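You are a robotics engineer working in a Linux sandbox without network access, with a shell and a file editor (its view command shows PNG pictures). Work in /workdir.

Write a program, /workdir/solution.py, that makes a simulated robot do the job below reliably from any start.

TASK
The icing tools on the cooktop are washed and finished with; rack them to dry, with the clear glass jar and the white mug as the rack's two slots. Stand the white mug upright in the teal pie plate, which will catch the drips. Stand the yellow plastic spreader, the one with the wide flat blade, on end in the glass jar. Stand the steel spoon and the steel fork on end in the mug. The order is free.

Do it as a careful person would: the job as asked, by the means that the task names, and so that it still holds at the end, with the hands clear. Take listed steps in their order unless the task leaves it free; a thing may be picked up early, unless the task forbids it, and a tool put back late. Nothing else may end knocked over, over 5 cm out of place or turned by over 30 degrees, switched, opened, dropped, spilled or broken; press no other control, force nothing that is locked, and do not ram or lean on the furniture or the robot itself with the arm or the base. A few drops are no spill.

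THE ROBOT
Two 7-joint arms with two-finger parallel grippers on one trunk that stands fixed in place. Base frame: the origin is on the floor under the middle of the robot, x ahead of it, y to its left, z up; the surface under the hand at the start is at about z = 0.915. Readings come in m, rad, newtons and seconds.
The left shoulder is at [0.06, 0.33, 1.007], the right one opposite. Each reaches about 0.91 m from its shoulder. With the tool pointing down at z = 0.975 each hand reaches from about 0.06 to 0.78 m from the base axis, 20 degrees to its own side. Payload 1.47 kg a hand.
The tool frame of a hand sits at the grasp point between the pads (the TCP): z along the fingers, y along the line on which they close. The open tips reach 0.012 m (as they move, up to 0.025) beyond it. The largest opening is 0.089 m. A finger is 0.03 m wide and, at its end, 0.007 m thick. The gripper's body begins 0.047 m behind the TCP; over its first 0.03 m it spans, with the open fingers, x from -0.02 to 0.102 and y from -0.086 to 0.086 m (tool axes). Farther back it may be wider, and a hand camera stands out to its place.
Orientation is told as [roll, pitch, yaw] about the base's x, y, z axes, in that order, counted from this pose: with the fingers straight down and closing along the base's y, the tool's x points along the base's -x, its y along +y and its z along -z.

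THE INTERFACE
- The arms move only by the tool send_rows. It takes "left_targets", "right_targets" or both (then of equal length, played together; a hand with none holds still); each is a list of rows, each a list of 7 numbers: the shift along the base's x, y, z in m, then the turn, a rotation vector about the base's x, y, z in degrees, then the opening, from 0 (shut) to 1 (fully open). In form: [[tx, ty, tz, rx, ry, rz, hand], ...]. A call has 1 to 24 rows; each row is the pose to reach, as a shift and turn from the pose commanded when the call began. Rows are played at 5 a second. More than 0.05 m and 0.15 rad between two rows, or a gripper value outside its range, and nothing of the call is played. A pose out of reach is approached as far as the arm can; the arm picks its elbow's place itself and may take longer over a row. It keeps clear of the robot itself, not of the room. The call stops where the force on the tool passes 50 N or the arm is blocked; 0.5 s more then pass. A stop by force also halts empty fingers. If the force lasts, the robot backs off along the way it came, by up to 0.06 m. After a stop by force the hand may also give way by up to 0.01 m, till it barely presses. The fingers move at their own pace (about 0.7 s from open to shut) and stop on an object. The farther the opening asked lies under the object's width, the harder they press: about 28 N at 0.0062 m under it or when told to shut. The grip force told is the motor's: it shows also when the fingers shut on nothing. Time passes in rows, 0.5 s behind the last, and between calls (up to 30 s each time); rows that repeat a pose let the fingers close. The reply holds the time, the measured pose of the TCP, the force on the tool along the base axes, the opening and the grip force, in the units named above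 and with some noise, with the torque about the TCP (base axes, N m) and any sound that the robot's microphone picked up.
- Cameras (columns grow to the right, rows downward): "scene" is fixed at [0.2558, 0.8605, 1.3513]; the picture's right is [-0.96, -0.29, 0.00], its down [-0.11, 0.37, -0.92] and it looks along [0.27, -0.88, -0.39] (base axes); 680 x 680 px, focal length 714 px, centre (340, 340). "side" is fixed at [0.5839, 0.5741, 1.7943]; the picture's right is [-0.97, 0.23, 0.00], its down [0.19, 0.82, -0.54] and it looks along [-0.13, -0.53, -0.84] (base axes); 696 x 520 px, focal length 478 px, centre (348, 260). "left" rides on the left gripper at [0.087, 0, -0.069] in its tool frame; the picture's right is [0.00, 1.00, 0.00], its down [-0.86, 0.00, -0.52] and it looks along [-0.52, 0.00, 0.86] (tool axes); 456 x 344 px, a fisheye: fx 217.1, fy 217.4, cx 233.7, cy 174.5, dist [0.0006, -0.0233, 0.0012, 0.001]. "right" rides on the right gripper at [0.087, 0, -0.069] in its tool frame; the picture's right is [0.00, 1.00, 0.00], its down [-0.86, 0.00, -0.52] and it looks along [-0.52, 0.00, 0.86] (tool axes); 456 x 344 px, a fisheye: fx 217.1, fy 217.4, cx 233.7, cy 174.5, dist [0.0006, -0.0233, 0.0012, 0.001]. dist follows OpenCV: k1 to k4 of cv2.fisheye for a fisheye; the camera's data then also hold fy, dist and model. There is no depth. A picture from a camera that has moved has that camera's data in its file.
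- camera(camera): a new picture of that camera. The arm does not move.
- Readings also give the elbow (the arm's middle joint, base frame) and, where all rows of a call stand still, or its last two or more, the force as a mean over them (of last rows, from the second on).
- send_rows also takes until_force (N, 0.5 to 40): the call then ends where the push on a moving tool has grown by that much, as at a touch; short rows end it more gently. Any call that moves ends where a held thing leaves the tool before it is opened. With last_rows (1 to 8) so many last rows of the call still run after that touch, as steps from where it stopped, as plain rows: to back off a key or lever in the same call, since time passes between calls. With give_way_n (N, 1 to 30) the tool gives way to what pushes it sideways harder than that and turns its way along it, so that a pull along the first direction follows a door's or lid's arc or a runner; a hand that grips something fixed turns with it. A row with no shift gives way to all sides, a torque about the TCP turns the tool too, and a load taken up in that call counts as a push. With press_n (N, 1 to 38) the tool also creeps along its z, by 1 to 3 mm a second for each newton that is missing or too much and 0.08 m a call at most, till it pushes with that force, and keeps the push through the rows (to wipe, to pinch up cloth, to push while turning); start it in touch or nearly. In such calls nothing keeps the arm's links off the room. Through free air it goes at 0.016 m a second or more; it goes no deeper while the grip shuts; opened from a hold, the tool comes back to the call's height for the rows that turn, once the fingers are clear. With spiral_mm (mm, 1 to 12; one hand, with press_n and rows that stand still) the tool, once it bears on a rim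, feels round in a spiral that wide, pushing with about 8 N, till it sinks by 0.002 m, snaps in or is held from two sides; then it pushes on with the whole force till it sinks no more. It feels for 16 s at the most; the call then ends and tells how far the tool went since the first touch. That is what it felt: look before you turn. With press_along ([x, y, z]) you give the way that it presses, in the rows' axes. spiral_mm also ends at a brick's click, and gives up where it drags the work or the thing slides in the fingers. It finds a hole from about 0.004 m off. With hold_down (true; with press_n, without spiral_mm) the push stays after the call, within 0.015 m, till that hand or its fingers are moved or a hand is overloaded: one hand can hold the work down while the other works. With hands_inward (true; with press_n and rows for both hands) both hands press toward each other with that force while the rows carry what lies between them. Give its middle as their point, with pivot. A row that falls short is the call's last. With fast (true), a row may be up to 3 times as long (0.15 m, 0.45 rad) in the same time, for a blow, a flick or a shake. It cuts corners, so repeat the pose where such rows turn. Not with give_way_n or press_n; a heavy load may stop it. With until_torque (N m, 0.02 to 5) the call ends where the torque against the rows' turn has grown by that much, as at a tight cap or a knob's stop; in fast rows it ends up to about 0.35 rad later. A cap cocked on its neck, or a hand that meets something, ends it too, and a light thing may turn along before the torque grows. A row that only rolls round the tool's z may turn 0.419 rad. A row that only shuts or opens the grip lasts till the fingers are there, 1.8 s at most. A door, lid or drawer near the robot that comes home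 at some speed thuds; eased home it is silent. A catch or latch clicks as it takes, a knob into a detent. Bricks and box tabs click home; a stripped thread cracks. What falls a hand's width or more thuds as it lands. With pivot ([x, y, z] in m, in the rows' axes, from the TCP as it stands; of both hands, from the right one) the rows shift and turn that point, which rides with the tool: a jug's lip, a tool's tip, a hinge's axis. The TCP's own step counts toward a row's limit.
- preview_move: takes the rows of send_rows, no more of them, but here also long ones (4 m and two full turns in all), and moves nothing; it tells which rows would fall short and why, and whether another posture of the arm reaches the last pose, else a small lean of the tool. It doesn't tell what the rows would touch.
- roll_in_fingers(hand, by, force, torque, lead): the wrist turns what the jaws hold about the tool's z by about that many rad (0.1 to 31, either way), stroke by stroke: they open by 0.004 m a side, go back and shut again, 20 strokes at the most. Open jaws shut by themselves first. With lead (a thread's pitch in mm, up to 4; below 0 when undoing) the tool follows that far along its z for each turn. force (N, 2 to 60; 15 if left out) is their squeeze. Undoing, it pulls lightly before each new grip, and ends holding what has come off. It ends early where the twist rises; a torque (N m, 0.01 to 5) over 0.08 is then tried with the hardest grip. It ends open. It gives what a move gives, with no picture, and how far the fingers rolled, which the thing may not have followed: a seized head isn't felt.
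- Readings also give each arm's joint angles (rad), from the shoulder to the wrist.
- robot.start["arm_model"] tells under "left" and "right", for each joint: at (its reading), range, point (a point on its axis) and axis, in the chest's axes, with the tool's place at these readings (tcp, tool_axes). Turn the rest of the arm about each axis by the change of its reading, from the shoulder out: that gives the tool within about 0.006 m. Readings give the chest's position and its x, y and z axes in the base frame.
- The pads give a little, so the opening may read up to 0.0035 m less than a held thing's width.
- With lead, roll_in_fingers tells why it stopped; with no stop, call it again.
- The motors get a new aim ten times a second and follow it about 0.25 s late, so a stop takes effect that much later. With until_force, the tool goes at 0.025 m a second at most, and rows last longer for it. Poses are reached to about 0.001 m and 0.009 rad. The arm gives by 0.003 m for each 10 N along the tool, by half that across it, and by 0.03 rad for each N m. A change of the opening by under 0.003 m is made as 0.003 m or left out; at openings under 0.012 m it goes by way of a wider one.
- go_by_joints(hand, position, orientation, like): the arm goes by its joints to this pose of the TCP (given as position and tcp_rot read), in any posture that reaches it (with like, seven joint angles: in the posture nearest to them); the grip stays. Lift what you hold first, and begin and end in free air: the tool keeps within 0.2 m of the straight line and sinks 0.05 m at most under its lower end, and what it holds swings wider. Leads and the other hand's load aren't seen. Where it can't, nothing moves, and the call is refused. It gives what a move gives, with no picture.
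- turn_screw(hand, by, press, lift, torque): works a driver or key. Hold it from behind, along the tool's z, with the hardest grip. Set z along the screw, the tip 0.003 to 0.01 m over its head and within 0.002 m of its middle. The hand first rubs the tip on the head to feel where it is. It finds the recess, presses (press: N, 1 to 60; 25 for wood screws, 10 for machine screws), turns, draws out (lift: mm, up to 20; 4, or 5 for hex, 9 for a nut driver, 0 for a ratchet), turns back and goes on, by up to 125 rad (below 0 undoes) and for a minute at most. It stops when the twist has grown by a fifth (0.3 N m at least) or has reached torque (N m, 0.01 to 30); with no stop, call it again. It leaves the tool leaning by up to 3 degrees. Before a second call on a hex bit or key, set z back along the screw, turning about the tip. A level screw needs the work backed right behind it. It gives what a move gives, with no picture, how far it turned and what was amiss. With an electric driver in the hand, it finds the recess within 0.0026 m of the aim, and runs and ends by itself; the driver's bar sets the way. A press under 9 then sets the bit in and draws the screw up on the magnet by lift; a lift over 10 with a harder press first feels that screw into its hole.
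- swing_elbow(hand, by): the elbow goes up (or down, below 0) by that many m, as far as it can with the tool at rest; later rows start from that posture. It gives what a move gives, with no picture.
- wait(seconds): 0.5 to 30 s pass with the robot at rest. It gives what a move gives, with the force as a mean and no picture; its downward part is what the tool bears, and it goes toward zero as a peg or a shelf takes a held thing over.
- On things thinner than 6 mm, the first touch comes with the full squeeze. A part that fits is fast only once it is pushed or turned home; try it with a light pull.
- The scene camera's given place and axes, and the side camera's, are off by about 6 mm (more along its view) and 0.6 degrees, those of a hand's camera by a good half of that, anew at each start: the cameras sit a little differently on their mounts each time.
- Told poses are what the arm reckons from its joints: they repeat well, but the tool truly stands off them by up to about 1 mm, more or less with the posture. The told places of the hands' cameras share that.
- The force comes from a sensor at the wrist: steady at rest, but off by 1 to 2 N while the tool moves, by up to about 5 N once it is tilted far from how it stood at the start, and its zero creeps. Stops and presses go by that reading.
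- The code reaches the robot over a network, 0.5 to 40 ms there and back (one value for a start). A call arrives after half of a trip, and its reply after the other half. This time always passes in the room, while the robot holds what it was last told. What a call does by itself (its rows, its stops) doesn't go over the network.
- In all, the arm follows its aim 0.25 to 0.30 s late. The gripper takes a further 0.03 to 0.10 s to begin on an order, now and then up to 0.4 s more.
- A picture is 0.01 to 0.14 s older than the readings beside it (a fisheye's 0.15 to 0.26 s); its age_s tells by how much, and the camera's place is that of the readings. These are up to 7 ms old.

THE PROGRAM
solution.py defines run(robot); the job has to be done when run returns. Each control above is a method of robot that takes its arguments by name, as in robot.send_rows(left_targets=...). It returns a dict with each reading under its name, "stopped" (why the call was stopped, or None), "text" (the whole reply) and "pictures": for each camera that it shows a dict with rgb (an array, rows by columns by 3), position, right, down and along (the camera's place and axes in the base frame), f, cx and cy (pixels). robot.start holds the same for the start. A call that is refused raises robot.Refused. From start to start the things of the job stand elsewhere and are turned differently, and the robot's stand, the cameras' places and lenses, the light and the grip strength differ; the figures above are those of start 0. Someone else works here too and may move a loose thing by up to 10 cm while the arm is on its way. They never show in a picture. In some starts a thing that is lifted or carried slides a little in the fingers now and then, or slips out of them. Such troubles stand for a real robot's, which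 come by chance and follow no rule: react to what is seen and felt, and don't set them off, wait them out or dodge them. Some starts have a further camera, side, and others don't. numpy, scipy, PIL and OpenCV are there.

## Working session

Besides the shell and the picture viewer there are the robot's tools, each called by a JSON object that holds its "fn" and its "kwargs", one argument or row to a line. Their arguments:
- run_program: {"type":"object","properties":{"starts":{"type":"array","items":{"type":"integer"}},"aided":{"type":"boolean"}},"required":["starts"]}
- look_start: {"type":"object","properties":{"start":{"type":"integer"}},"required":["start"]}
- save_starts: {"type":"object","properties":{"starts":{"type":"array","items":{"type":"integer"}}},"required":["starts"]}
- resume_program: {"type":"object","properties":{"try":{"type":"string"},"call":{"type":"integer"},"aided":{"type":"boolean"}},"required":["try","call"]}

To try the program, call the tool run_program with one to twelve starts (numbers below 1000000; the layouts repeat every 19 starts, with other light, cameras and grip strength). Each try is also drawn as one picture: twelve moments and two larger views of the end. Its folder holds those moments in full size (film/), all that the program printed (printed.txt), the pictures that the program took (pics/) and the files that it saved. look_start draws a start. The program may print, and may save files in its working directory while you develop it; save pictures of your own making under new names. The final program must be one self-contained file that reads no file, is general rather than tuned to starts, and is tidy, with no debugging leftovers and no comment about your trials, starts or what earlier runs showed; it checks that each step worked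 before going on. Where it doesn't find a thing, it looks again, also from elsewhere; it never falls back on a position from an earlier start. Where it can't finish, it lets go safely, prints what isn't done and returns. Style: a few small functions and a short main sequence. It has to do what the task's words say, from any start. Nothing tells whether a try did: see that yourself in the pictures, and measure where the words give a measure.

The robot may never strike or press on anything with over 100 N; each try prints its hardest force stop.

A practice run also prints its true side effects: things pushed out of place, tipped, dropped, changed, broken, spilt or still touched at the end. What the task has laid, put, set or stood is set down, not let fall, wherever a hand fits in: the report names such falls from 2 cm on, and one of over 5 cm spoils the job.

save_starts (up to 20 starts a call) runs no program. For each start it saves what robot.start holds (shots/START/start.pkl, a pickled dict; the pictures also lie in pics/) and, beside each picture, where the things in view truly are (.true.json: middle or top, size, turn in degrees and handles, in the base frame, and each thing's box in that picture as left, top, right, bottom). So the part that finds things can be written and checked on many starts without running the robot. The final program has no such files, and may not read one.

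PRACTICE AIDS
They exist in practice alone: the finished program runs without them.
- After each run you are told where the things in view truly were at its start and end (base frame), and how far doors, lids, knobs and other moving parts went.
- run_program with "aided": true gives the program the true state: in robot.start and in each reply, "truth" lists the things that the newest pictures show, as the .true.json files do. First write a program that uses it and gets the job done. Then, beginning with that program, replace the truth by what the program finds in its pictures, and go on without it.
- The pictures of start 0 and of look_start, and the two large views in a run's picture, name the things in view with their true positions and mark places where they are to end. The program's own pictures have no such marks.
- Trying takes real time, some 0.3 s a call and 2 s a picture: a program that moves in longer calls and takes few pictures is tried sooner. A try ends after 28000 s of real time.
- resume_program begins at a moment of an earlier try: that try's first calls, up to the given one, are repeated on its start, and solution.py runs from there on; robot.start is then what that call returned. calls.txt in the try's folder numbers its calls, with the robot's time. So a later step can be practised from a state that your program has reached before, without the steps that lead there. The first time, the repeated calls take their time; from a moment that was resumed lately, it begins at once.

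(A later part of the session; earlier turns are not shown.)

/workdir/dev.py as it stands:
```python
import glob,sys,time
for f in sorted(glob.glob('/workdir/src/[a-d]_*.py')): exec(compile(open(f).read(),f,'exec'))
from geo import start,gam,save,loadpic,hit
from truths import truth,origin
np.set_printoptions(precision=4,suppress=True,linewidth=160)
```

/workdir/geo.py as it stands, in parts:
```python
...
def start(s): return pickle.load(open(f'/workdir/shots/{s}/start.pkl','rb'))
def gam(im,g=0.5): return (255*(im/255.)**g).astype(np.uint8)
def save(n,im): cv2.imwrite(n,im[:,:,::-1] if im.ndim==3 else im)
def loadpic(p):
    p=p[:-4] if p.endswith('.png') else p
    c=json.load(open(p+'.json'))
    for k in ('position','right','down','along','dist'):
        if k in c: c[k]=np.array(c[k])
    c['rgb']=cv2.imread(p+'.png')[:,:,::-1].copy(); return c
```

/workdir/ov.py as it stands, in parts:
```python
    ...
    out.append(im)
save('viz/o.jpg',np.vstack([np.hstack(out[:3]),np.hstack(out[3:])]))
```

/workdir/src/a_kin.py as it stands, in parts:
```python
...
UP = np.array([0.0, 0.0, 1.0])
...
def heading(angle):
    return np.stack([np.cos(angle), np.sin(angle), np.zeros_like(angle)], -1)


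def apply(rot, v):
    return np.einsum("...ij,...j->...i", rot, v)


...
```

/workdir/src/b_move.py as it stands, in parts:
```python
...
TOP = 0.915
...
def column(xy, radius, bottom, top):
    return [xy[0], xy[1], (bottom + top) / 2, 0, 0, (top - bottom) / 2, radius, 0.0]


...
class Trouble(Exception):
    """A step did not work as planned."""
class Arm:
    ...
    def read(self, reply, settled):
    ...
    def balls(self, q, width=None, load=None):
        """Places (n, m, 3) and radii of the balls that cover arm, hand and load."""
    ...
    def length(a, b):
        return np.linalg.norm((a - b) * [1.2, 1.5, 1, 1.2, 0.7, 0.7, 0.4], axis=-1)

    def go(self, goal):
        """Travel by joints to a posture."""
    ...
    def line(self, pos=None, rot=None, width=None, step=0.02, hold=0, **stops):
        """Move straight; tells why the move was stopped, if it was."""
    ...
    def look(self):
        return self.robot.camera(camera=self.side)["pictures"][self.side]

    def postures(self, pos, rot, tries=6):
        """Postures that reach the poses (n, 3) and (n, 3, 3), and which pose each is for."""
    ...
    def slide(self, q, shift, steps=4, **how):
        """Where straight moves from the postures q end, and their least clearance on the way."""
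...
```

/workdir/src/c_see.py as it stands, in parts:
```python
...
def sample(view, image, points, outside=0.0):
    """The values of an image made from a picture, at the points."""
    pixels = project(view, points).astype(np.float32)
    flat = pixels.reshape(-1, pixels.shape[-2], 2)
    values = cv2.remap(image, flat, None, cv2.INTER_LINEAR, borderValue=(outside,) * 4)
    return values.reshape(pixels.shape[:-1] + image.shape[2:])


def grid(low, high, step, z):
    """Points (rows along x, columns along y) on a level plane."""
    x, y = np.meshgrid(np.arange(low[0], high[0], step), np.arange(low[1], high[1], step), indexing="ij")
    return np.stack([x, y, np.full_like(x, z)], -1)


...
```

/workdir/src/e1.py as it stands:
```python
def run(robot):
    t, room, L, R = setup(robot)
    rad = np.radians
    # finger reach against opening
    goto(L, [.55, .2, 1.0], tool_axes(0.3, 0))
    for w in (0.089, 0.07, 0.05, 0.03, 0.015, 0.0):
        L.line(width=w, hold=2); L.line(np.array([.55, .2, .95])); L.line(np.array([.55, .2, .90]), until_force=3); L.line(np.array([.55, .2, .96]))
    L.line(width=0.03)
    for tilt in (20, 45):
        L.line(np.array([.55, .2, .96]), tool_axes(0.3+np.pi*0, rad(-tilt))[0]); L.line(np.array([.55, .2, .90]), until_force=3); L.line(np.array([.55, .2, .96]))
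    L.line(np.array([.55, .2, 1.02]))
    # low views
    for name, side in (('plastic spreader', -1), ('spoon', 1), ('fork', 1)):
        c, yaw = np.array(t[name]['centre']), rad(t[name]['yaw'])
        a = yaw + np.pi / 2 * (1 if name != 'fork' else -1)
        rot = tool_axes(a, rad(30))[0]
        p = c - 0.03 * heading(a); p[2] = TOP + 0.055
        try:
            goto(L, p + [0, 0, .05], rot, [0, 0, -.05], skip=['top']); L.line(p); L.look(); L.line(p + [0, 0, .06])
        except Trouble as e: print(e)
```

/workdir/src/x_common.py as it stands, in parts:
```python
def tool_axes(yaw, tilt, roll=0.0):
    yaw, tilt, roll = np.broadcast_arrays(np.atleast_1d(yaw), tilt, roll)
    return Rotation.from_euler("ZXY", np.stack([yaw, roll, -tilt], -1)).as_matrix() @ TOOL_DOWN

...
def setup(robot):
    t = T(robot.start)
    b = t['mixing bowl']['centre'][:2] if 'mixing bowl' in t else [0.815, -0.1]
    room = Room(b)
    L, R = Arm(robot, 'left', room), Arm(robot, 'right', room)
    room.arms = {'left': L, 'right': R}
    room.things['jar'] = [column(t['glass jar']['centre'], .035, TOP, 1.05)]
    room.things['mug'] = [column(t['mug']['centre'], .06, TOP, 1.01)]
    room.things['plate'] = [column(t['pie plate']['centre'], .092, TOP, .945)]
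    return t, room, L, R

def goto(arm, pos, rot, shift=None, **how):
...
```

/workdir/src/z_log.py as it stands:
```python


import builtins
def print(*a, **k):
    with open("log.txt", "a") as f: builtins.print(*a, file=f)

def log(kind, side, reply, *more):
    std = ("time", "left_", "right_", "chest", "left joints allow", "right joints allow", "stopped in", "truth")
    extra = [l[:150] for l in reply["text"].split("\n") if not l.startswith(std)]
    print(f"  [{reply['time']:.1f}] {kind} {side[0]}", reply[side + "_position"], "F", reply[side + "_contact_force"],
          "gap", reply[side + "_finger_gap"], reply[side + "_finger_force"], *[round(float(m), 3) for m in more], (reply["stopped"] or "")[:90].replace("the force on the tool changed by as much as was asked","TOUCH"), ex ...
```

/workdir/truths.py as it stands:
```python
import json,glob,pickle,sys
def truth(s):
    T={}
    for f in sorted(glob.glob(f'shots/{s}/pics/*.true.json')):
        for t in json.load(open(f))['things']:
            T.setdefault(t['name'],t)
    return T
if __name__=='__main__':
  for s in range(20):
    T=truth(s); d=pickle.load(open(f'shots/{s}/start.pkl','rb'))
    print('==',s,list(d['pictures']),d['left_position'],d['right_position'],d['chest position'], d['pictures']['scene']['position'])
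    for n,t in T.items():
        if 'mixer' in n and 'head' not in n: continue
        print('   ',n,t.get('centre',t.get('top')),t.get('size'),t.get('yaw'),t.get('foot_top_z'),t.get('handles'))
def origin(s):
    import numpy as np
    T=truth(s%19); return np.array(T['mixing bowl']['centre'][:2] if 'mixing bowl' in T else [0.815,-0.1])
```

```bash
cd /workdir; sed -i 's/^RINGS = .*/RINGS = np.array([[-0.136, 0.323, 0.103], [0.161, 0.322, 0.073], [-0.137, -0.057, 0.088]])/' src/c_see.py
cat > t.py <<'E'
from dev import *
exec(open('src/x_common.py').read())
class F: pass
rad=np.radians
for s in range(19):
    r=F(); r.start=start(s); r.start['truth']=list(truth(s).values())
    t,room,L,R=setup(r); room.things['mug']=[column(t['pie plate']['centre'],.06,TOP,1.02)]
    out=[]
    for name in ('spoon','fork'):
        c=np.array(t[name]['centre']); yaw=rad(t[name]['yaw']); res=[]
        for end in (0,1):
            f=yaw+end*np.pi
            th,ps,ro,al=[a.ravel() for a in np.meshgrid(rad([20,30,45,55]),rad([0,15,-15,30,-30,45,-45]),rad([0,10,-10]),[.015,.035] if end==0 else [.015])]
            rot=tool_axes(f+np.pi+ps,-th,ro)
            pos=c-al[:,None]*heading(f); pos[:,2]=TOP+.002; pos=pos-apply(rot,[-.015,0,.025])
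            q,w=L.postures(pos,rot,5)
            if not len(q): res.append('none'); continue
            _,least=L.slide(q,np.array([0,0,.07]),2,width=.035,skip=['top'])
            cost=np.abs(ps[w])*2+np.abs(ro[w])*5+np.abs(th[w]-rad(45))*.5+200*(.015-least).clip(0)
            i=cost.argmin(); res.append('th%2d ps%3d ro%3d c%5.3f'%(*np.degrees([th[w[i]],ps[w[i]],ro[w[i]]]).round(),least[i]))
        out.append(name+' H:'+res[0].ljust(24)+' T:'+res[1].ljust(24))
    print('%2d'%s,*out)
E
time python3 t.py
```

```text
 0 spoon H:th20 ps  0 ro  0 c0.031  T:th45 ps  0 ro  0 c0.040  fork H:th45 ps  0 ro  0 c0.040  T:th20 ps  0 ro  0 c0.024 
 1 spoon H:th45 ps  0 ro  0 c0.040  T:none                     fork H:th20 ps  0 ro  0 c0.053  T:th45 ps  0 ro  0 c0.040 
 2 spoon H:none                     T:th45 ps-45 ro  0 c0.016  fork H:th45 ps  0 ro  0 c0.040  T:th20 ps  0 ro  0 c0.053 
 3 spoon H:th20 ps-30 ro 10 c0.035  T:th45 ps  0 ro  0 c0.017  fork H:th45 ps  0 ro  0 c0.040  T:th45 ps  0 ro  0 c0.037 
 4 spoon H:th45 ps-15 ro  0 c0.026  T:none                     fork H:th30 ps  0 ro  0 c0.042  T:th45 ps  0 ro  0 c0.042 
 5 spoon H:th45 ps  0 ro  0 c0.040  T:none                     fork H:th45 ps  0 ro  0 c0.040  T:th30 ps  0 ro  0 c0.054 
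 6 spoon H:none                     T:th45 ps  0 ro  0 c0.040  fork H:th45 ps  0 ro  0 c0.040  T:th45 ps  0 ro  0 c0.047 
 7 spoon H:th45 ps-30 ro  0 c0.040  T:none                     fork H:th45 ps  0 ro  0 c0.040  T:th20 ps  0 ro  0 c0.053 
 8 spoon H:th45 ps 30 ro  0 c0.040  T:th20 ps  0 ro 10 c0.021  fork H:th45 ps  0 ro  0 c0.040  T:th30 ps  0 ro  0 c0.054 
 9 spoon H:th45 ps-45 ro 10 c0.037  T:th45 ps 45 ro  0 c0.040  fork H:th45 ps  0 ro  0 c0.040  T:th45 ps  0 ro  0 c0.040 
10 spoon H:th45 ps  0 ro  0 c0.040  T:th30 ps-45 ro 10 c-1.000 fork H:th30 ps  0 ro  0 c0.054  T:th45 ps  0 ro  0 c0.040 
11 spoon H:none                     T:th45 ps  0 ro  0 c0.040  fork H:th45 ps  0 ro  0 c0.040  T:none                    
12 spoon H:th20 ps-15 ro 10 c0.050  T:th45 ps  0 ro  0 c0.032  fork H:th45 ps  0 ro  0 c0.040  T:th45 ps  0 ro  0 c0.040 
13 spoon H:th55 ps 45 ro  0 c0.021  T:th45 ps-45 ro  0 c0.025  fork H:th45 ps  0 ro  0 c0.040  T:th45 ps  0 ro  0 c0.040 
14 spoon H:th45 ps-15 ro  0 c0.040  T:th30 ps 45 ro-10 c0.043  fork H:th30 ps  0 ro  0 c0.019  T:th45 ps  0 ro  0 c0.040 
15 spoon H:th30 ps  0 ro  0 c0.016  T:th45 ps 45 ro  0 c0.040  fork H:th20 ps-45 ro 10 c0.049  T:th45 ps  0 ro  0 c0.040 
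16 spoon H:th45 ps  0 ro  0 c0.040  T:th20 ps-45 ro  0 c0.017  fork H:th20 ps 30 ro-10 c0.014  T:th45 ps  0 ro  0 c0.040 
17 spoon H:th45 ps 15 ro  0 c0.017  T:th45 ps-45 ro 10 c0.033  fork H:th20 ps 30 ro  0 c0.018  T:th45 ps  0 ro  0 c0.040 
18 spoon H:th30 ps  0 ro  0 c0.017  T:th45 ps-45 ro  0 c0.040  fork H:th45 ps  0 ro  0 c0.040  T:th30 ps  0 ro  0 c0.054 
real	0m11.800s
user	0m11.027s
sys	0m0.285s
```

```bash
cd /workdir; cat > t.py <<'E'
from dev import *
T=truth(0); P='runs/002_start0/pics/'
def flat(view,name,z,res=.0005,w=.05):
    c=np.array(T[name]['centre']); a=np.radians(T[name]['yaw'])
    g=grid((-w,-.11),(w,.11),res,0); p=c+g[...,1:2]*heading(a)+g[...,0:1]*heading(a+np.pi/2); p[...,2]=z
    im=gam(sample(view,view['rgb'],p),.7).copy()
    for k in range(-10,11,2):
        u=int((k/100+.11)/res); cv2.line(im,(u,0),(u,8),(255,0,0)); cv2.putText(im,str(k),(u-6,18),0,.35,(0,255,0)); cv2.line(im,(u,im.shape[0]//2-2),(u,im.shape[0]//2+2),(255,0,0))
    for k in range(-4,5): cv2.line(im,(0,int((k/100+w)/res)),(8,int((k/100+w)/res)),(255,0,0))
    return im
def side(view,name,off=0):
    res=.0005; c=np.array(T[name]['centre']); a=np.radians(T[name]['yaw']); c[2]=TOP
    g=grid((-.05,-.11),(.05,.11),res,0); p=c+g[...,1:2]*heading(a)-g[...,0:1]*UP
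    im=gam(sample(view,view['rgb'],p),.7).copy()
    for k in range(0,3): cv2.line(im,(0,100-20*k),(440,100-20*k),(255,0,0))
    return im
L=sorted(glob.glob('runs/003_start0/pics/*_left.png'))[1:]
a=np.hstack([flat(loadpic(P+'004_left'),'plastic spreader',.917),flat(loadpic(P+'009_left'),'spoon',.925),flat(loadpic(P+'002_left'),'fork',.925)])
b=np.hstack([side(loadpic(l),n) for l,n in zip(L,('plastic spreader','spoon','fork'))])
c=np.hstack([flat(loadpic(P+'004_left'),'plastic spreader',.929),flat(loadpic(P+'002_left'),'spoon',.925),flat(loadpic(P+'012_left'),'fork',.925)])
save('viz/o.jpg',cv2.resize(np.vstack([a,c,b[30:140]]),None,fx=1.4,fy=1.4))
E
python3 t.py
```

```text
(no output)
```

View /workdir/viz/o.jpg

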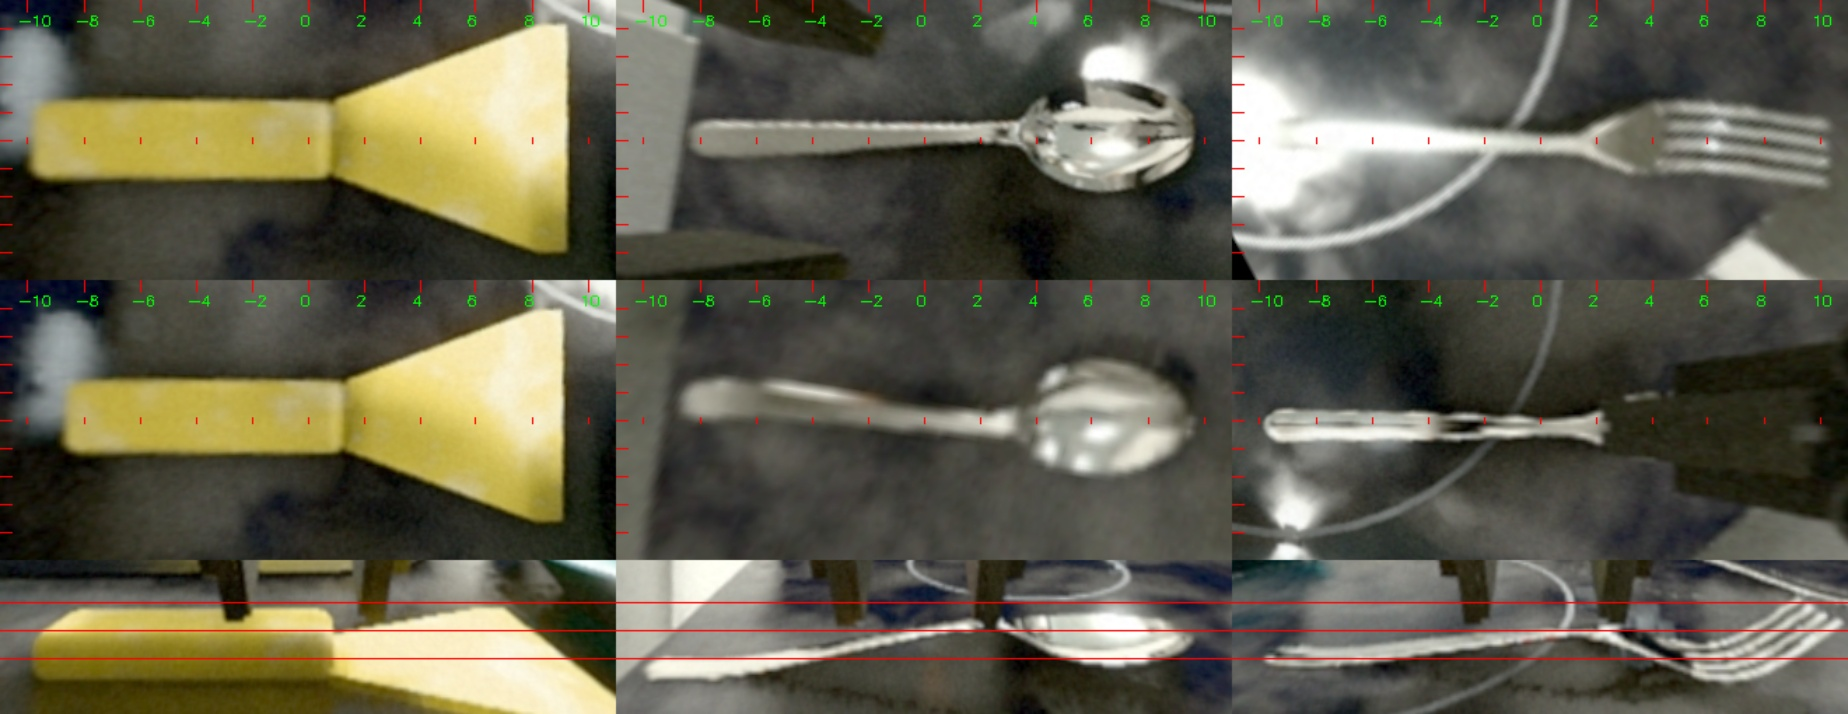

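```bash
cd /workdir; cat > src/e2.py <<'E'

rad = np.radians

def reach(width):
    return np.interp(width, [0.015, 0.03, 0.05, 0.07, 0.089], [0.0254, 0.025, 0.023, 0.0187, 0.0124])

def mesh(*axes):
    return [a.ravel() for a in np.meshgrid(*axes, indexing="ij")]

def approach(arm, pos, rot, back, cost, **how):
    q, which = arm.postures(pos, rot)
    if not len(q): raise Trouble('out of reach')
    back = np.broadcast_to(back, pos.shape)
    q, least = arm.slide(q, back[which], **how)
    total = cost[which] + 0.3 * arm.length(q, arm.q) + 200 * (0.02 - least).clip(0)
    for i in np.argsort(total)[:3]:
        print('approach', which[i], 'clear %.3f cost %.2f' % (least[i], cost[which[i]]), q[i].round(2))
        if least[i] < 0.005: break
        try:
            arm.go(q[i]); return which[i]
        except Trouble as e: print('trouble', e)
    raise Trouble('no approach')

def tru(arm, name):
    r = arm.robot.camera(camera=arm.side); t = T(r).get(name)
    if t is None: t = T(arm.robot.camera(camera='scene')).get(name)
    print('   truth', name, t and {k: v for k, v in t.items() if k in ('centre', 'yaw', 'tilt', 'foot_top_z')}, t and (arm.axes.T @ (t['centre'] - arm.at)).round(4))
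    return t

def do_mug(R, room, t):
    m = tru(R, 'mug') or t['mug']; a = rad(m['yaw']); c = np.array(m['centre']) - 0.018 * heading(a); c[2] = 0
    room.things['mug'] = [column(c, .04, TOP, 1.01), column(c + .055 * heading(a), .022, TOP, 1.0)]
    yaw, tilt, side = mesh(rad(np.arange(0, 360, 15)), rad([0, 15, 30, -15]), [1, -1])
    rot = tool_axes(yaw, tilt); out = side[:, None] * rot[:, :, 1]
    pos = c + 0.037 * out + 0.995 * UP
    cost = 10 * (out @ heading(a) > 0.7) + np.abs(tilt)
    i = approach(R, pos, rot, 0.08 * UP, cost, width=.045, skip=['mug'])
    R.line(width=.045); tru(R, 'mug')
    R.line(pos[i], until_force=4); R.line(width=0, hold=2)
    foot = rot[i].T @ (c + TOP * UP - pos[i]); up = rot[i].T @ UP
    del room.things['mug']
    R.line(pos[i] + .06 * UP, hold=2); tru(R, 'mug')
    R.load = np.array([[*(foot + up * z), .052] for z in (.03, .07)])
    p = np.array([*t['pie plate']['centre'][:2], .922])
    yaw = rad(np.arange(0, 360, 15)); rots = Rotation.from_euler('z', yaw).as_matrix() @ rot[i]
    pos = p - rots @ foot
    i = approach(R, pos + .03 * UP, rots, .04 * UP, 0 * yaw, skip=['plate', 'top'])
    tru(R, 'mug'); R.line(pos[i] - .01 * UP, until_force=5); print('expected', pos[i])
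    R.line(width=.04, hold=2); R.load = np.zeros((0, 4)); R.line(pos[i] + .09 * UP); m = tru(R, 'mug')
    room.things['mug'] = [column(p, .04, TOP, 1.017), column(p + .055 * heading(rad(m['yaw'])), .022, TOP, 1.0)]
    return p

def do_spreader(L, R, room, t):
    s = t['plastic spreader']; a = rad(s['yaw']); c = np.array([*s['centre'][:2], TOP])
    S = Rotation.from_euler('z', a).as_matrix()
    tilt, ps, al, flip = mesh(rad([0, 15, -15, 30, -30]), rad([0, 20, -20]), [-.04, -.025], [0, 1])
    rot = tool_axes(a + np.pi * (1 - flip) + ps, tilt)
    pos = c + al[:, None] * heading(a) - rot[:, :, 2] * .02; pos[:, 2] = TOP + .001 + .0252 * np.cos(tilt) + .015 * np.abs(np.sin(tilt))
    i = approach(L, pos, rot, .09 * UP, np.abs(tilt) + 3 * np.abs(ps) + .3 * flip + 10 * (al + .04), width=.055, skip=['top'])
    L.line(width=.055); tru(L, 'plastic spreader')
    L.line(pos[i], until_force=3); L.line(width=0, hold=2)
    S = Rotation.from_euler('z', a + ps[i]).as_matrix(); c = c + al[i] * (heading(a) - heading(a + ps[i]))
    hp, hr = rot[i].T @ (c - pos[i]), rot[i].T @ S      # spreader in the left tool
    L.line(pos[i] + .07 * UP, hold=2); tru(L, 'plastic spreader')
    BALLS = np.array([[-.08, 0, .008, .018], [-.05, 0, .008, .018], [-.02, 0, .008, .018], [.015, 0, .003, .02], [.045, 0, 0, .028], [.075, .025, 0, .02], [.075, -.025, 0, .02]])
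    L.load = np.c_[hp + BALLS[:, :3] @ hr.T, BALLS[:, 3]]
    # right grasp in the spreader frame
    al = rad(35); n = 700; rng = L.rng
    flip = rng.choice([1, -1], n)
    z = np.stack([-np.cos(al) + 0 * flip, flip * np.sin(al), 0 * flip], -1); x = np.stack([-np.sin(al) + 0 * flip, -flip * np.cos(al), 0 * flip], -1)
    G = np.stack([x, np.cross(z, x), z], -1); gp = np.array([.086, 0, .001]) + np.outer(flip, [0, -.008, 0])
    rr = tool_axes(rng.uniform(-.3, 1.6, n), rng.uniform(0, 1.5, n), rng.normal(0, .5, n))
    Sw = rr @ G.swapaxes(1, 2); cw = room.origin + rng.uniform([-.27, .1, 1.06], [-.12, .3, 1.22], (n, 3))
    rp = cw + apply(Sw, gp); lr = Sw @ hr.T; lp = cw - apply(lr, hp)
    ql, wl = L.postures(lp, lr, 4); qr, wr = R.postures(rp, rr, 4)
    arms = room.arms; oq = (L.q, R.q); L.q = np.array([-1.5, 0, 0, 1., 0, 1, 0]); R.q = np.array([-1.5, -.8, 0, 1., 0, 1, 0])
    cl = L.slide(ql, -.08 * lr[wl, :, 2], 1)[1]; qs, cr = R.slide(qr, .07 * Sw[wr, :, 0], 1, width=.05); L.q, R.q = oq
    i, j = np.nonzero((wl[:, None] == wr) & (cl[:, None] > .025) & (cr > .025))
    bl, rl = L.balls(ql[i], .05, np.zeros((0, 4))); br, r2 = R.balls(qr[j], .05)
    apart = (np.linalg.norm(bl[:, :, None] - br[:, None], axis=-1) - rl[:, None] - r2).min((1, 2))
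    cost = L.length(ql[i], L.q) + R.length(qs[j], R.q) + 5 * cw[wl[i], 2] + 100 * (.06 - apart).clip(0)
    k = cost.argmin(); w = wl[i[k]]; print('handover', len(i), cost[k], apart[k], cw[w], Sw[w][:, 0], Sw[w][:, 2])
    L.go(ql[i[k]]); R.line(width=.05); R.go(qs[j[k]]); tru(R, 'plastic spreader'); L.look(); R.robot.camera(camera='scene')
    R.line(rp[w], until_force=4); R.look(); R.line(width=0, hold=3); R.look(); L.line(width=.055, hold=2); L.load = np.zeros((0, 4))
    L.line(lp[w] - .09 * lr[w][:, 2]); tru(L, 'plastic spreader'); tru(R, 'plastic spreader')
    hp, hr = -G[w].T @ gp[w], G[w].T
    R.load = np.c_[hp + BALLS[:, :3] @ hr.T, BALLS[:, 3]]
    goto(L, room.origin + [-.25, .42, 1.15], tool_axes(.5, 0))
    jar = np.array([*t['glass jar']['centre'][:2], .919])
    yaw = rad(np.arange(-90, 120, 10)); rot = tool_axes(yaw, al); pos = jar - rot @ (hp + hr @ [-.09, 0, .008])
    i = approach(R, pos, rot, .155 * UP, 0 * yaw, skip=['jar', 'top'])
    tru(R, 'plastic spreader'); R.line(pos[i] - .01 * UP, until_force=2.5); print('expected', pos[i]); tru(R, 'plastic spreader'); tru(R, 'glass jar')
    R.line(width=.03, hold=2); R.load = np.zeros((0, 4)); R.line(R.pos + .07 * UP); tru(R, 'plastic spreader')
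    room.things['jar'] = [column(jar, .045, TOP, 1.11)]
    goto(R, room.origin + [-.33, -.12, 1.22], tool_axes(.3, 0))

def do_steel(L, room, t, name, mug, ends=(0, 1), avoid=None):
    s = t[name]; a = rad(s['yaw']); c = np.array([*s['centre'][:2], TOP]); half = s['size'][0] / 2
    th, ps, end = mesh(rad([20, 30, 45, 55]), rad([0, 15, -15, 30, -30, 45, -45]), ends)
    f = a + end * np.pi; rot = tool_axes(f + np.pi + ps, -th); al = np.where(end, .005, .012)
    at = c - al[:, None] * heading(f)
    pos = at - rot @ [0, 0, .02]; pos[:, 2] = TOP + .001 + .0252 * np.cos(th) + .015 * np.sin(th); pos += (.012 * np.cos(th) * np.cos(2 * th) + .005)[:, None] * 0
    i = approach(L, pos, rot, .07 * UP, np.abs(ps) * 2 + np.abs(th - rad(45)) + .5 * end, width=.05, skip=['top'])
    print(name, 'th', np.degrees(th[i]), 'ps', np.degrees(ps[i]), 'end', end[i])
    L.line(width=.04 + .02 * abs(ps[i])); tru(L, name); L.line(pos[i], until_force=3); L.line(width=0, hold=2)
    d = heading(f[i] + ps[i]); foot = rot[i].T @ (at[i] + (al[i] + half) * d + (.003 if end[i] else .014) * UP - pos[i]); axis = rot[i].T @ d
    L.line(pos[i] + .06 * UP, hold=2); tru(L, name)
    L.load = np.array([[*(foot - axis * k), .02] for k in np.linspace(.015, .18, 6)])
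    yaw = rad(np.arange(-150, 90, 10)); lean = rad(15); rots = tool_axes(yaw, np.pi / 2 - th[i] - lean)
    pos = mug - .008 * heading(yaw) - rots @ foot
    cost = 0 * yaw if avoid is None else 3 * np.abs(np.abs(yaw - avoid) - .8)
    i = approach(L, pos, rots, .12 * UP, cost, skip=['mug', 'plate', 'top'])
    tru(L, name); L.line(pos[i] - .01 * UP, until_force=2.5); print('expected', pos[i], np.degrees(yaw[i])); tru(L, name)
    L.line(width=.03, hold=3); L.load = np.zeros((0, 4)); tru(L, name); L.line(L.pos - .07 * L.rot[:, 2] + .02 * UP); tru(L, name)
    room.things[name] = [column(mug + k * heading(yaw[i]), .03, TOP, 1.11) for k in (.03, .06, .09)]
    L.line(L.pos + .04 * UP)
    return yaw[i]

def survey(L, R, room):
    o = room.origin
    for arm, p, yaw, tilt in ((L, [-.22, .33, 1.16], .3, 0), (R, [-.26, -.05, 1.16], .2, 0), (R, [-.22, -.19, 1.13], .3, 0), (L, [-.03, .33, 1.12], .3, 0),
                              (L, [.05, .27, 1.08], -.3, .3), (R, [-.25, .05, 1.13], -.5, .1), (L, [-.2, .2, 1.08], -1.2, .3)):
        if arm is L and p[1] == .2: goto(R, o + [-.33, -.14, 1.22], tool_axes(.3, 0))
        try:
            goto(arm, o + p, tool_axes(yaw, tilt)); arm.look()
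        except Trouble as e: print('survey', e)
    goto(L, o + [-.22, .4, 1.16], tool_axes(.3, 0))

def run(robot):
    t, room, L, R = setup(robot)
    try:
        survey(L, R, room)
        mug = do_mug(R, room, t)
        goto(R, room.origin + [-.33, -.1, 1.2], tool_axes(.3, 0))
        do_spreader(L, R, room, t)
        y = do_steel(L, room, t, 'spoon', mug)
        do_steel(L, room, t, 'fork', mug, avoid=y)
        goto(L, room.origin + [-.22, .3, 1.22], tool_axes(-.6, 0)); L.look()
    except Trouble as e:
        print('TROUBLE', e); builtins.print('TROUBLE', e)
E
cat src/a_kin.py src/b_move.py src/z_log.py src/x_common.py src/e2.py > solution.py
```

```text
(no output)
```

{"fn": "run_program", "kwargs": {
  "starts": [0],
  "aided": true
}}

```text
start 0: the program ran to its end; ended at 183 s after 129 calls; force stops 0; side effects: fork is still touched; picture: runs/004_start0/film.png
truly, at the start (base frame, m): mug middle [0.451, -0.273, 0.962], turned -153.0 degrees; pie plate middle [0.46, 0.055, 0.93], turned -90.0 degrees; plastic spreader middle [0.663, 0.081, 0.923], turned 177.0 degrees; cream jar top [0.445, -0.109, 0.919], turned -170.0 degrees; spoon middle [0.699, 0.312, 0.924], turned -99.0 degrees; mug range top [0.467, -0.265, 0.922], turned -153.0 degrees; fork middle [0.556, 0.33, 0.926], turned 41.0 degrees; glass jar middle [0.445, -0.109, 0.982], turned -170.0 degrees; silver mixer whisk middle [0.665, -0.1, 1.076], turned to -0.0 degrees (shut 0.0, open 360.0); mixing bowl middle [0.665, -0.1, 1.026], turned -90.0 degrees; silver mixer head middle [0.73, -0.1, 1.258], turned to -0.0 degrees (shut 0.0, open 50.0); silver mixer speed dial middle [0.77, -0.025, 1.26], turned to 0.0 degrees (shut 0.0, open 120.0)
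truly, at the end (base frame, m): mug middle [0.466, 0.037, 0.966], turned -63.0 degrees; pie plate middle [0.46, 0.055, 0.93], turned -90.0 degrees; plastic spreader middle [0.445, -0.109, 1.009], turned 86.0 degrees; cream jar top [0.447, -0.11, 0.919], turned -167.0 degrees; spoon middle [0.433, 0.04, 0.999], turned -150.0 degrees; mug range top [0.457, 0.053, 0.926], turned -63.0 degrees; fork middle [0.557, 0.329, 0.987], turned 41.0 degrees; glass jar middle [0.447, -0.11, 0.982], turned -167.0 degrees; silver mixer whisk middle [0.665, -0.1, 1.076], turned to -0.0 degrees (shut 0.0, open 360.0); mixing bowl middle [0.665, -0.1, 1.026], turned -90.0 degrees; silver mixer head middle [0.73, -0.1, 1.258], turned to -0.0 degrees (shut 0.0, open 50.0); back left burner knob middle [0.959, 0.345, 1.095], turned to 0.0 degrees (shut 0.0, open 270.0); front left burner knob middle [0.959, 0.25, 1.095], turned to 0.0 degrees (shut 0.0, open 270.0)
truly, parts that move: silver mixer whisk turns from 0 (shut) to 360 (open) degrees: -0 at the start, -0 to -0 on the way, -0 at the end; silver mixer head turns from 0 (shut) to 50 (open) degrees: -0 at the start, -0 to -0 on the way, -0 at the end; silver mixer speed dial turns from 0 (shut) to 120 (open) degrees: 0 at the start, 0 to 0 on the way, 0 at the end; front left burner knob turns from 0 (shut) to 270 (open) degrees: 0 at the start, 0 to 0 on the way, 0 at the end; back left burner knob turns from 0 (shut) to 270 (open) degrees: 0 at the start, 0 to 0 on the way, 0 at the end; oven dial turns from 0 (shut) to 280 (open) degrees: 0 at the start, 0 to 0 on the way, 0 at the end; oven door turns from 0 (shut) to 88 (open) degrees: -0 at the start, -0 to -0 on the way, -0 at the end
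TROUBLE no approach
```

```bash
cd /workdir; d=$(ls -d runs/* | tail -1); echo $d; find $d -name log.txt; grep -v " go " $(find $d -name log.txt) | cut -c1-200
```

```text
runs/004_start0
runs/004_start0/log.txt
goto [0.445 0.23  1.16 ] 58 clear 0.165 [ 1.35 -0.38 -0.83  1.71 -0.28  1.69 -2.32]
goto [ 0.405 -0.15   1.16 ] 41 clear 0.03 [ 0.37 -0.25  0.09  1.75  0.02  1.65 -2.88]
goto [ 0.445 -0.29   1.13 ] 26 clear 0.033 [ 0.16 -0.29 -0.05  1.87 -0.01  1.56  2.96]
goto [0.635 0.23  1.12 ] 52 clear 0.154 [ 0.58  0.54 -0.7   0.97  0.34  1.74 -2.84]
goto [0.715 0.17  1.08 ] 17 clear 0.089 [-0.33  0.63  0.92  1.15 -0.55  1.28 -2.95]
goto [ 0.415 -0.05   1.13 ] 59 clear 0.06 [ 0.38 -0.11  0.31  1.7  -0.06  1.51 -1.95]
goto [ 0.335 -0.24   1.22 ] 40 clear 0.084 [-0.17 -0.52  0.28  1.75  0.15  1.89  2.97]
goto [0.465 0.1   1.08 ] 59 clear 0.112 [-0.33 -0.29  0.65  2.01  0.44  1.19  2.13]
goto [0.445 0.3   1.16 ] 50 clear 0.148 [-1.53 -0.78  0.93  1.71  0.64  1.9   2.91]
   truth mug {'centre': [0.451, -0.273, 0.962], 'yaw': -153.0, 'tilt': 0, 'foot_top_z': [0.915, 1.01]} [-0.102  -0.0641  0.2577]
approach 16 clear 0.017 cost 0.00 [-0.16 -0.28  0.35  2.01  0.1   1.41  2.77]
  [60.4] line r [0.4491, -0.2328, 1.0747] F [0.1, 0.0, -0.2] gap 0.0448 0.0  
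   truth mug {'centre': [0.451, -0.273, 0.962], 'yaw': -153.0, 'tilt': 0, 'foot_top_z': [0.915, 1.01]} [ 0.0184 -0.0359  0.1127]
  [64.1] line r [0.4481, -0.2325, 0.9945] F [-0.1, -0.3, -0.4] gap 0.0448 0.0  
  [65.6] line r [0.4484, -0.2327, 0.9955] F [0.8, -1.1, 0.4] gap 0.0077 28.4  
  [67.2] line r [0.4486, -0.2329, 1.055] F [0.4, 0.2, -2.9] gap 0.0077 27.7  
   truth mug {'centre': [0.45, -0.271, 1.021], 'yaw': -153.0, 'tilt': 2, 'foot_top_z': [0.972, 1.07]} [ 0.0179 -0.0338  0.0339]
approach 6 clear 0.045 cost 0.00 [ 0.22  0.17  0.63  1.57 -0.1   1.44  1.9 ]
   truth mug {'centre': [0.466, 0.037, 1.039], 'yaw': -63.0, 'tilt': 2, 'foot_top_z': [0.99, 1.088]} [ 0.0183 -0.0335  0.0337]
  [76.7] line r [0.4274, 0.0366, 0.9999] F [-0.1, -0.4, -1.9] gap 0.0077 27.9 stopped in row 4 (right hand): TOUCH; the  
expected [0.42795706 0.0365     1.002     ]
  [78.8] line r [0.4275, 0.0366, 0.9999] F [0.1, -0.2, -0.5] gap 0.0403 0.1  
  [80.3] line r [0.4284, 0.0363, 1.0912] F [0.2, -0.3, -0.1] gap 0.0403 0.0  
   truth mug {'centre': [0.466, 0.037, 0.966], 'yaw': -63.0, 'tilt': 0, 'foot_top_z': [0.919, 1.014]} [ 0.0179 -0.0329  0.1252]
goto [ 0.335 -0.2    1.2  ] 40 clear 0.084 [-0.36 -0.57  0.47  1.8   0.26  1.86  2.96]
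approach 46 clear 0.021 cost 1.72 [-1.74 -0.85  1.65  1.61  1.16  1.05  2.5 ]
  [85.7] line l [0.6788, 0.0833, 1.035] F [0.3, -0.1, 0.0] gap 0.0547 0.0  
   truth plastic spreader {'centre': [0.663, 0.081, 0.923], 'yaw': 177.0, 'tilt': 0, 'foot_top_z': [0.915, 0.931]} [ 0.0679 -0.0078  0.0902]
  [89.9] line l [0.679, 0.0838, 0.9449] F [0.3, -0.1, 0.2] gap 0.0547 0.0  
  [91.4] line l [0.6795, 0.084, 0.9469] F [1.5, 0.5, 2.9] gap 0.0259 27.9  
  [93.2] line l [0.6789, 0.0839, 1.0152] F [0.4, -0.2, -0.4] gap 0.0259 28.3  
   truth plastic spreader {'centre': [0.666, 0.089, 0.991], 'yaw': 157.0, 'tilt': 1, 'foot_top_z': [0.982, 1.0]} [ 0.0241 -0.0002  0.014 ]
handover 1315 16.382065114460765 -0.014899267461643145 [0.52246457 0.01073057 1.14230625] [-0.20542898 -0.51996509  0.82911715] [-0.48406866  0.79028265  0.37567388]
  [107.6] line r [0.3352, -0.1999, 1.2003] F [-0.2, -0.5, -0.3] gap 0.0504 0.0  
   truth plastic spreader {'centre': [0.52, 0.016, 1.144], 'yaw': -112.0, 'tilt': 68, 'foot_top_z': [1.05, 1.239]} [0.0826 0.0048 0.1334]
  [116.2] line r [0.4968, -0.0361, 1.2103] F [0.7, -1.0, 0.1] gap 0.0499 0.1  
  [118.0] line r [0.4974, -0.0356, 1.2102] F [-1.3, 0.2, -0.3] gap 0.004 25.8  
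  [119.5] line l [0.5111, 0.0425, 1.1412] F [0.4, 0.3, 0.0] gap 0.0547 0.1  
  [121.1] line l [0.4635, 0.0804, 1.2081] F [0.2, 0.0, 0.0] gap 0.0547 0.0  
   truth plastic spreader {'centre': [0.519, 0.016, 1.145], 'yaw': -111.0, 'tilt': 68, 'foot_top_z': [1.051, 1.239]} [ 0.0248 -0.0002  0.1029]
   truth plastic spreader {'centre': [0.519, 0.016, 1.145], 'yaw': -111.0, 'tilt': 68, 'foot_top_z': [1.051, 1.239]} [0.0421 0.006  0.0746]
goto [0.415 0.32  1.15 ] 53 clear 0.139 [-0.93 -0.53  0.66  1.87  0.32  1.7  -2.95]
approach 13 clear 0.041 cost 0.00 [-0.25 -0.57  0.42  1.91  0.55  1.23  2.57]
   truth plastic spreader {'centre': [0.446, -0.109, 1.165], 'yaw': -76.0, 'tilt': 90, 'foot_top_z': [1.074, 1.255]} [0.0413 0.0056 0.0752]
  [135.0] line r [0.4435, -0.1194, 1.0948] F [-0.1, -0.5, -0.5] gap 0.004 26.0 stopped in row 9 (right hand): TOUCH; the  
expected [ 0.44337116 -0.11950461  1.095     ]
   truth plastic spreader {'centre': [0.446, -0.109, 1.01], 'yaw': 1.0, 'tilt': 90, 'foot_top_z': [0.919, 1.1]} [0.0412 0.0064 0.0746]
   truth glass jar {'centre': [0.447, -0.11, 0.982], 'yaw': -167.0, 'tilt': 0, 'foot_top_z': [0.915, 1.05]} [0.0571 0.005  0.0977]
  [136.4] line r [0.4436, -0.1194, 1.0949] F [0.0, -0.4, -0.2] gap 0.0301 0.0  
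  [137.7] line r [0.4437, -0.1202, 1.1657] F [0.6, 0.0, -0.5] gap 0.0301 0.0  
   truth plastic spreader {'centre': [0.445, -0.109, 1.009], 'yaw': 86.0, 'tilt': 90, 'foot_top_z': [0.919, 1.099]} [0.0835 0.008  0.1329]
goto [ 0.335 -0.22   1.22 ] 30 clear 0.084 [-0.37 -0.55  0.43  1.73  0.23  1.91  2.92]
approach 29 clear 0.039 cost 0.50 [ 0.09  0.68  0.41  1.14 -1.    1.64  1.93]
spoon th 45.0 ps 0.0 end 1
  [150.4] line l [0.6957, 0.2929, 1.0146] F [0.2, -0.3, 0.0] gap 0.04 0.1  
   truth spoon {'centre': [0.699, 0.312, 0.924], 'yaw': -99.0, 'tilt': 0, 'foot_top_z': [0.915, 0.933]} [-0.0505 -0.      0.0777]
  [153.8] line l [0.6959, 0.2933, 0.9441] F [0.3, -0.1, 0.1] gap 0.04 0.0  
  [155.3] line l [0.6959, 0.2933, 0.9441] F [0.4, -0.1, 0.0] gap 0.0067 27.7  
  [156.8] line l [0.696, 0.293, 1.0046] F [0.4, -0.2, -0.7] gap 0.0067 27.8  
   truth spoon {'centre': [0.699, 0.311, 0.985], 'yaw': -99.0, 'tilt': 2, 'foot_top_z': [0.975, 0.994]} [-0.001   0.0001  0.0268]
approach 0 clear 0.046 cost -0.00 [-0.08  0.43  0.69  1.06  0.22  1.97  1.18]
   truth spoon {'centre': [0.451, 0.049, 1.134], 'yaw': -152.0, 'tilt': 75, 'foot_top_z': [1.04, 1.228]} [-0.0005  0.0003  0.029 ]
  [167.5] line l [0.4633, 0.0567, 1.0435] F [0.4, 0.0, 0.1] gap 0.0067 27.2 stopped in row 7 (left hand): TOUCH; the c 
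expected [0.46356154 0.05705625 1.03860935] -150.0
   truth spoon {'centre': [0.451, 0.049, 1.019], 'yaw': -151.0, 'tilt': 75, 'foot_top_z': [0.925, 1.113]} [-0.0004  0.0005  0.0285]
  [169.5] line l [0.4633, 0.0568, 1.0435] F [0.3, 0.0, -0.2] gap 0.0301 0.2  
   truth spoon {'centre': [0.433, 0.04, 0.999], 'yaw': -150.0, 'tilt': 46, 'foot_top_z': [0.924, 1.073]} [-0.0077 -0.0005  0.0559]
  [171.0] line l [0.4938, 0.0751, 1.1243] F [0.5, 0.0, -0.1] gap 0.0301 0.2  
   truth spoon {'centre': [0.433, 0.04, 0.999], 'yaw': -150.0, 'tilt': 46, 'foot_top_z': [0.924, 1.073]} [ 0.0016 -0.      0.1436]
  [172.2] line l [0.4942, 0.075, 1.1635] F [0.4, 0.1, 0.0] gap 0.0301 0.0  
approach 28 clear 0.039 cost 0.00 [-0.08 -0.29  0.29  2.4  -0.89  0.71  1.54]
fork th 45.0 ps 0.0 end 0
  [176.5] line l [0.5362, 0.3129, 1.0143] F [0.4, 0.0, 0.0] gap 0.04 0.1  
   truth fork {'centre': [0.556, 0.33, 0.926], 'yaw': 41.0, 'tilt': 0, 'foot_top_z': [0.915, 0.937]} [-0.0441  0.      0.0809]
  [179.9] line l [0.5361, 0.3122, 0.9438] F [0.5, -0.3, -0.2] gap 0.04 0.2  
  [181.4] line l [0.5361, 0.3123, 0.944] F [0.5, -0.1, 0.5] gap 0.0083 28.0  
  [182.9] line l [0.5361, 0.3124, 1.0047] F [0.3, 0.0, -0.5] gap 0.0083 27.6  
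   truth fork {'centre': [0.557, 0.329, 0.987], 'yaw': 41.0, 'tilt': 0, 'foot_top_z': [0.976, 0.997]} [0.0064 0.0012 0.0314]
approach 5 clear -0.029 cost 0.22 [-0.05 -0.08  0.4   1.67  0.55  1.47  1.71]
TROUBLE no approach
```

```bash
cd /workdir; ls runs/004_start0/pics/*.png | xargs -n1 basename | tr '\n' ' '; cat > sheet.py <<'E'
import sys,glob
from geo import *
def sheet(files,cols=4,size=(456,344),g=.7,out='viz/o.jpg'):
    ims=[]
    for f in files:
        im=cv2.imread(f)[:,:,::-1]; k=min(size[0]/im.shape[1],size[1]/im.shape[0]); im=cv2.resize(gam(im,g),None,fx=k,fy=k,interpolation=cv2.INTER_AREA if k<1 else cv2.INTER_CUBIC)[:size[1],:size[0]]
        im=np.pad(im,((0,size[1]-im.shape[0]),(0,size[0]-im.shape[1]),(0,0))); cv2.putText(im,f.split('/')[1][:12]+' '+f.split('/')[-1][:-4],(3,14),0,.5,(255,60,60),1); ims.append(im)
    while len(ims)%cols: ims.append(0*ims[0])
    save(out,np.vstack([np.hstack(ims[i:i+cols]) for i in range(0,len(ims),cols)]))
if __name__=='__main__':
    d=glob.glob('runs/'+sys.argv[1]+'*')[0]; fs=sorted(glob.glob(d+'/pics/*.png'))
    sheet([fs[int(i)] for i in sys.argv[2:]])
E
python3 sheet.py 004 12 14 17 18 19 20 21 22 24 26 27 28 31 32 34 36
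```

```text
000_left.png 000_right.png 000_scene.png 000_side.png 002_left.png 004_right.png 014_right.png 017_left.png 020_left.png 030_right.png 047_left.png 051_right.png 054_right.png 059_right.png 064_right.png 069_right.png 075_left.png 080_left.png 094_right.png 095_left.png 096_scene.png 098_right.png 100_right.png 104_left.png 105_right.png 111_right.png 114_right.png 115_right.png 118_right.png 128_left.png 133_left.png 138_left.png 140_left.png 142_left.png 145_left.png 150_left.png 155_left.png 
```

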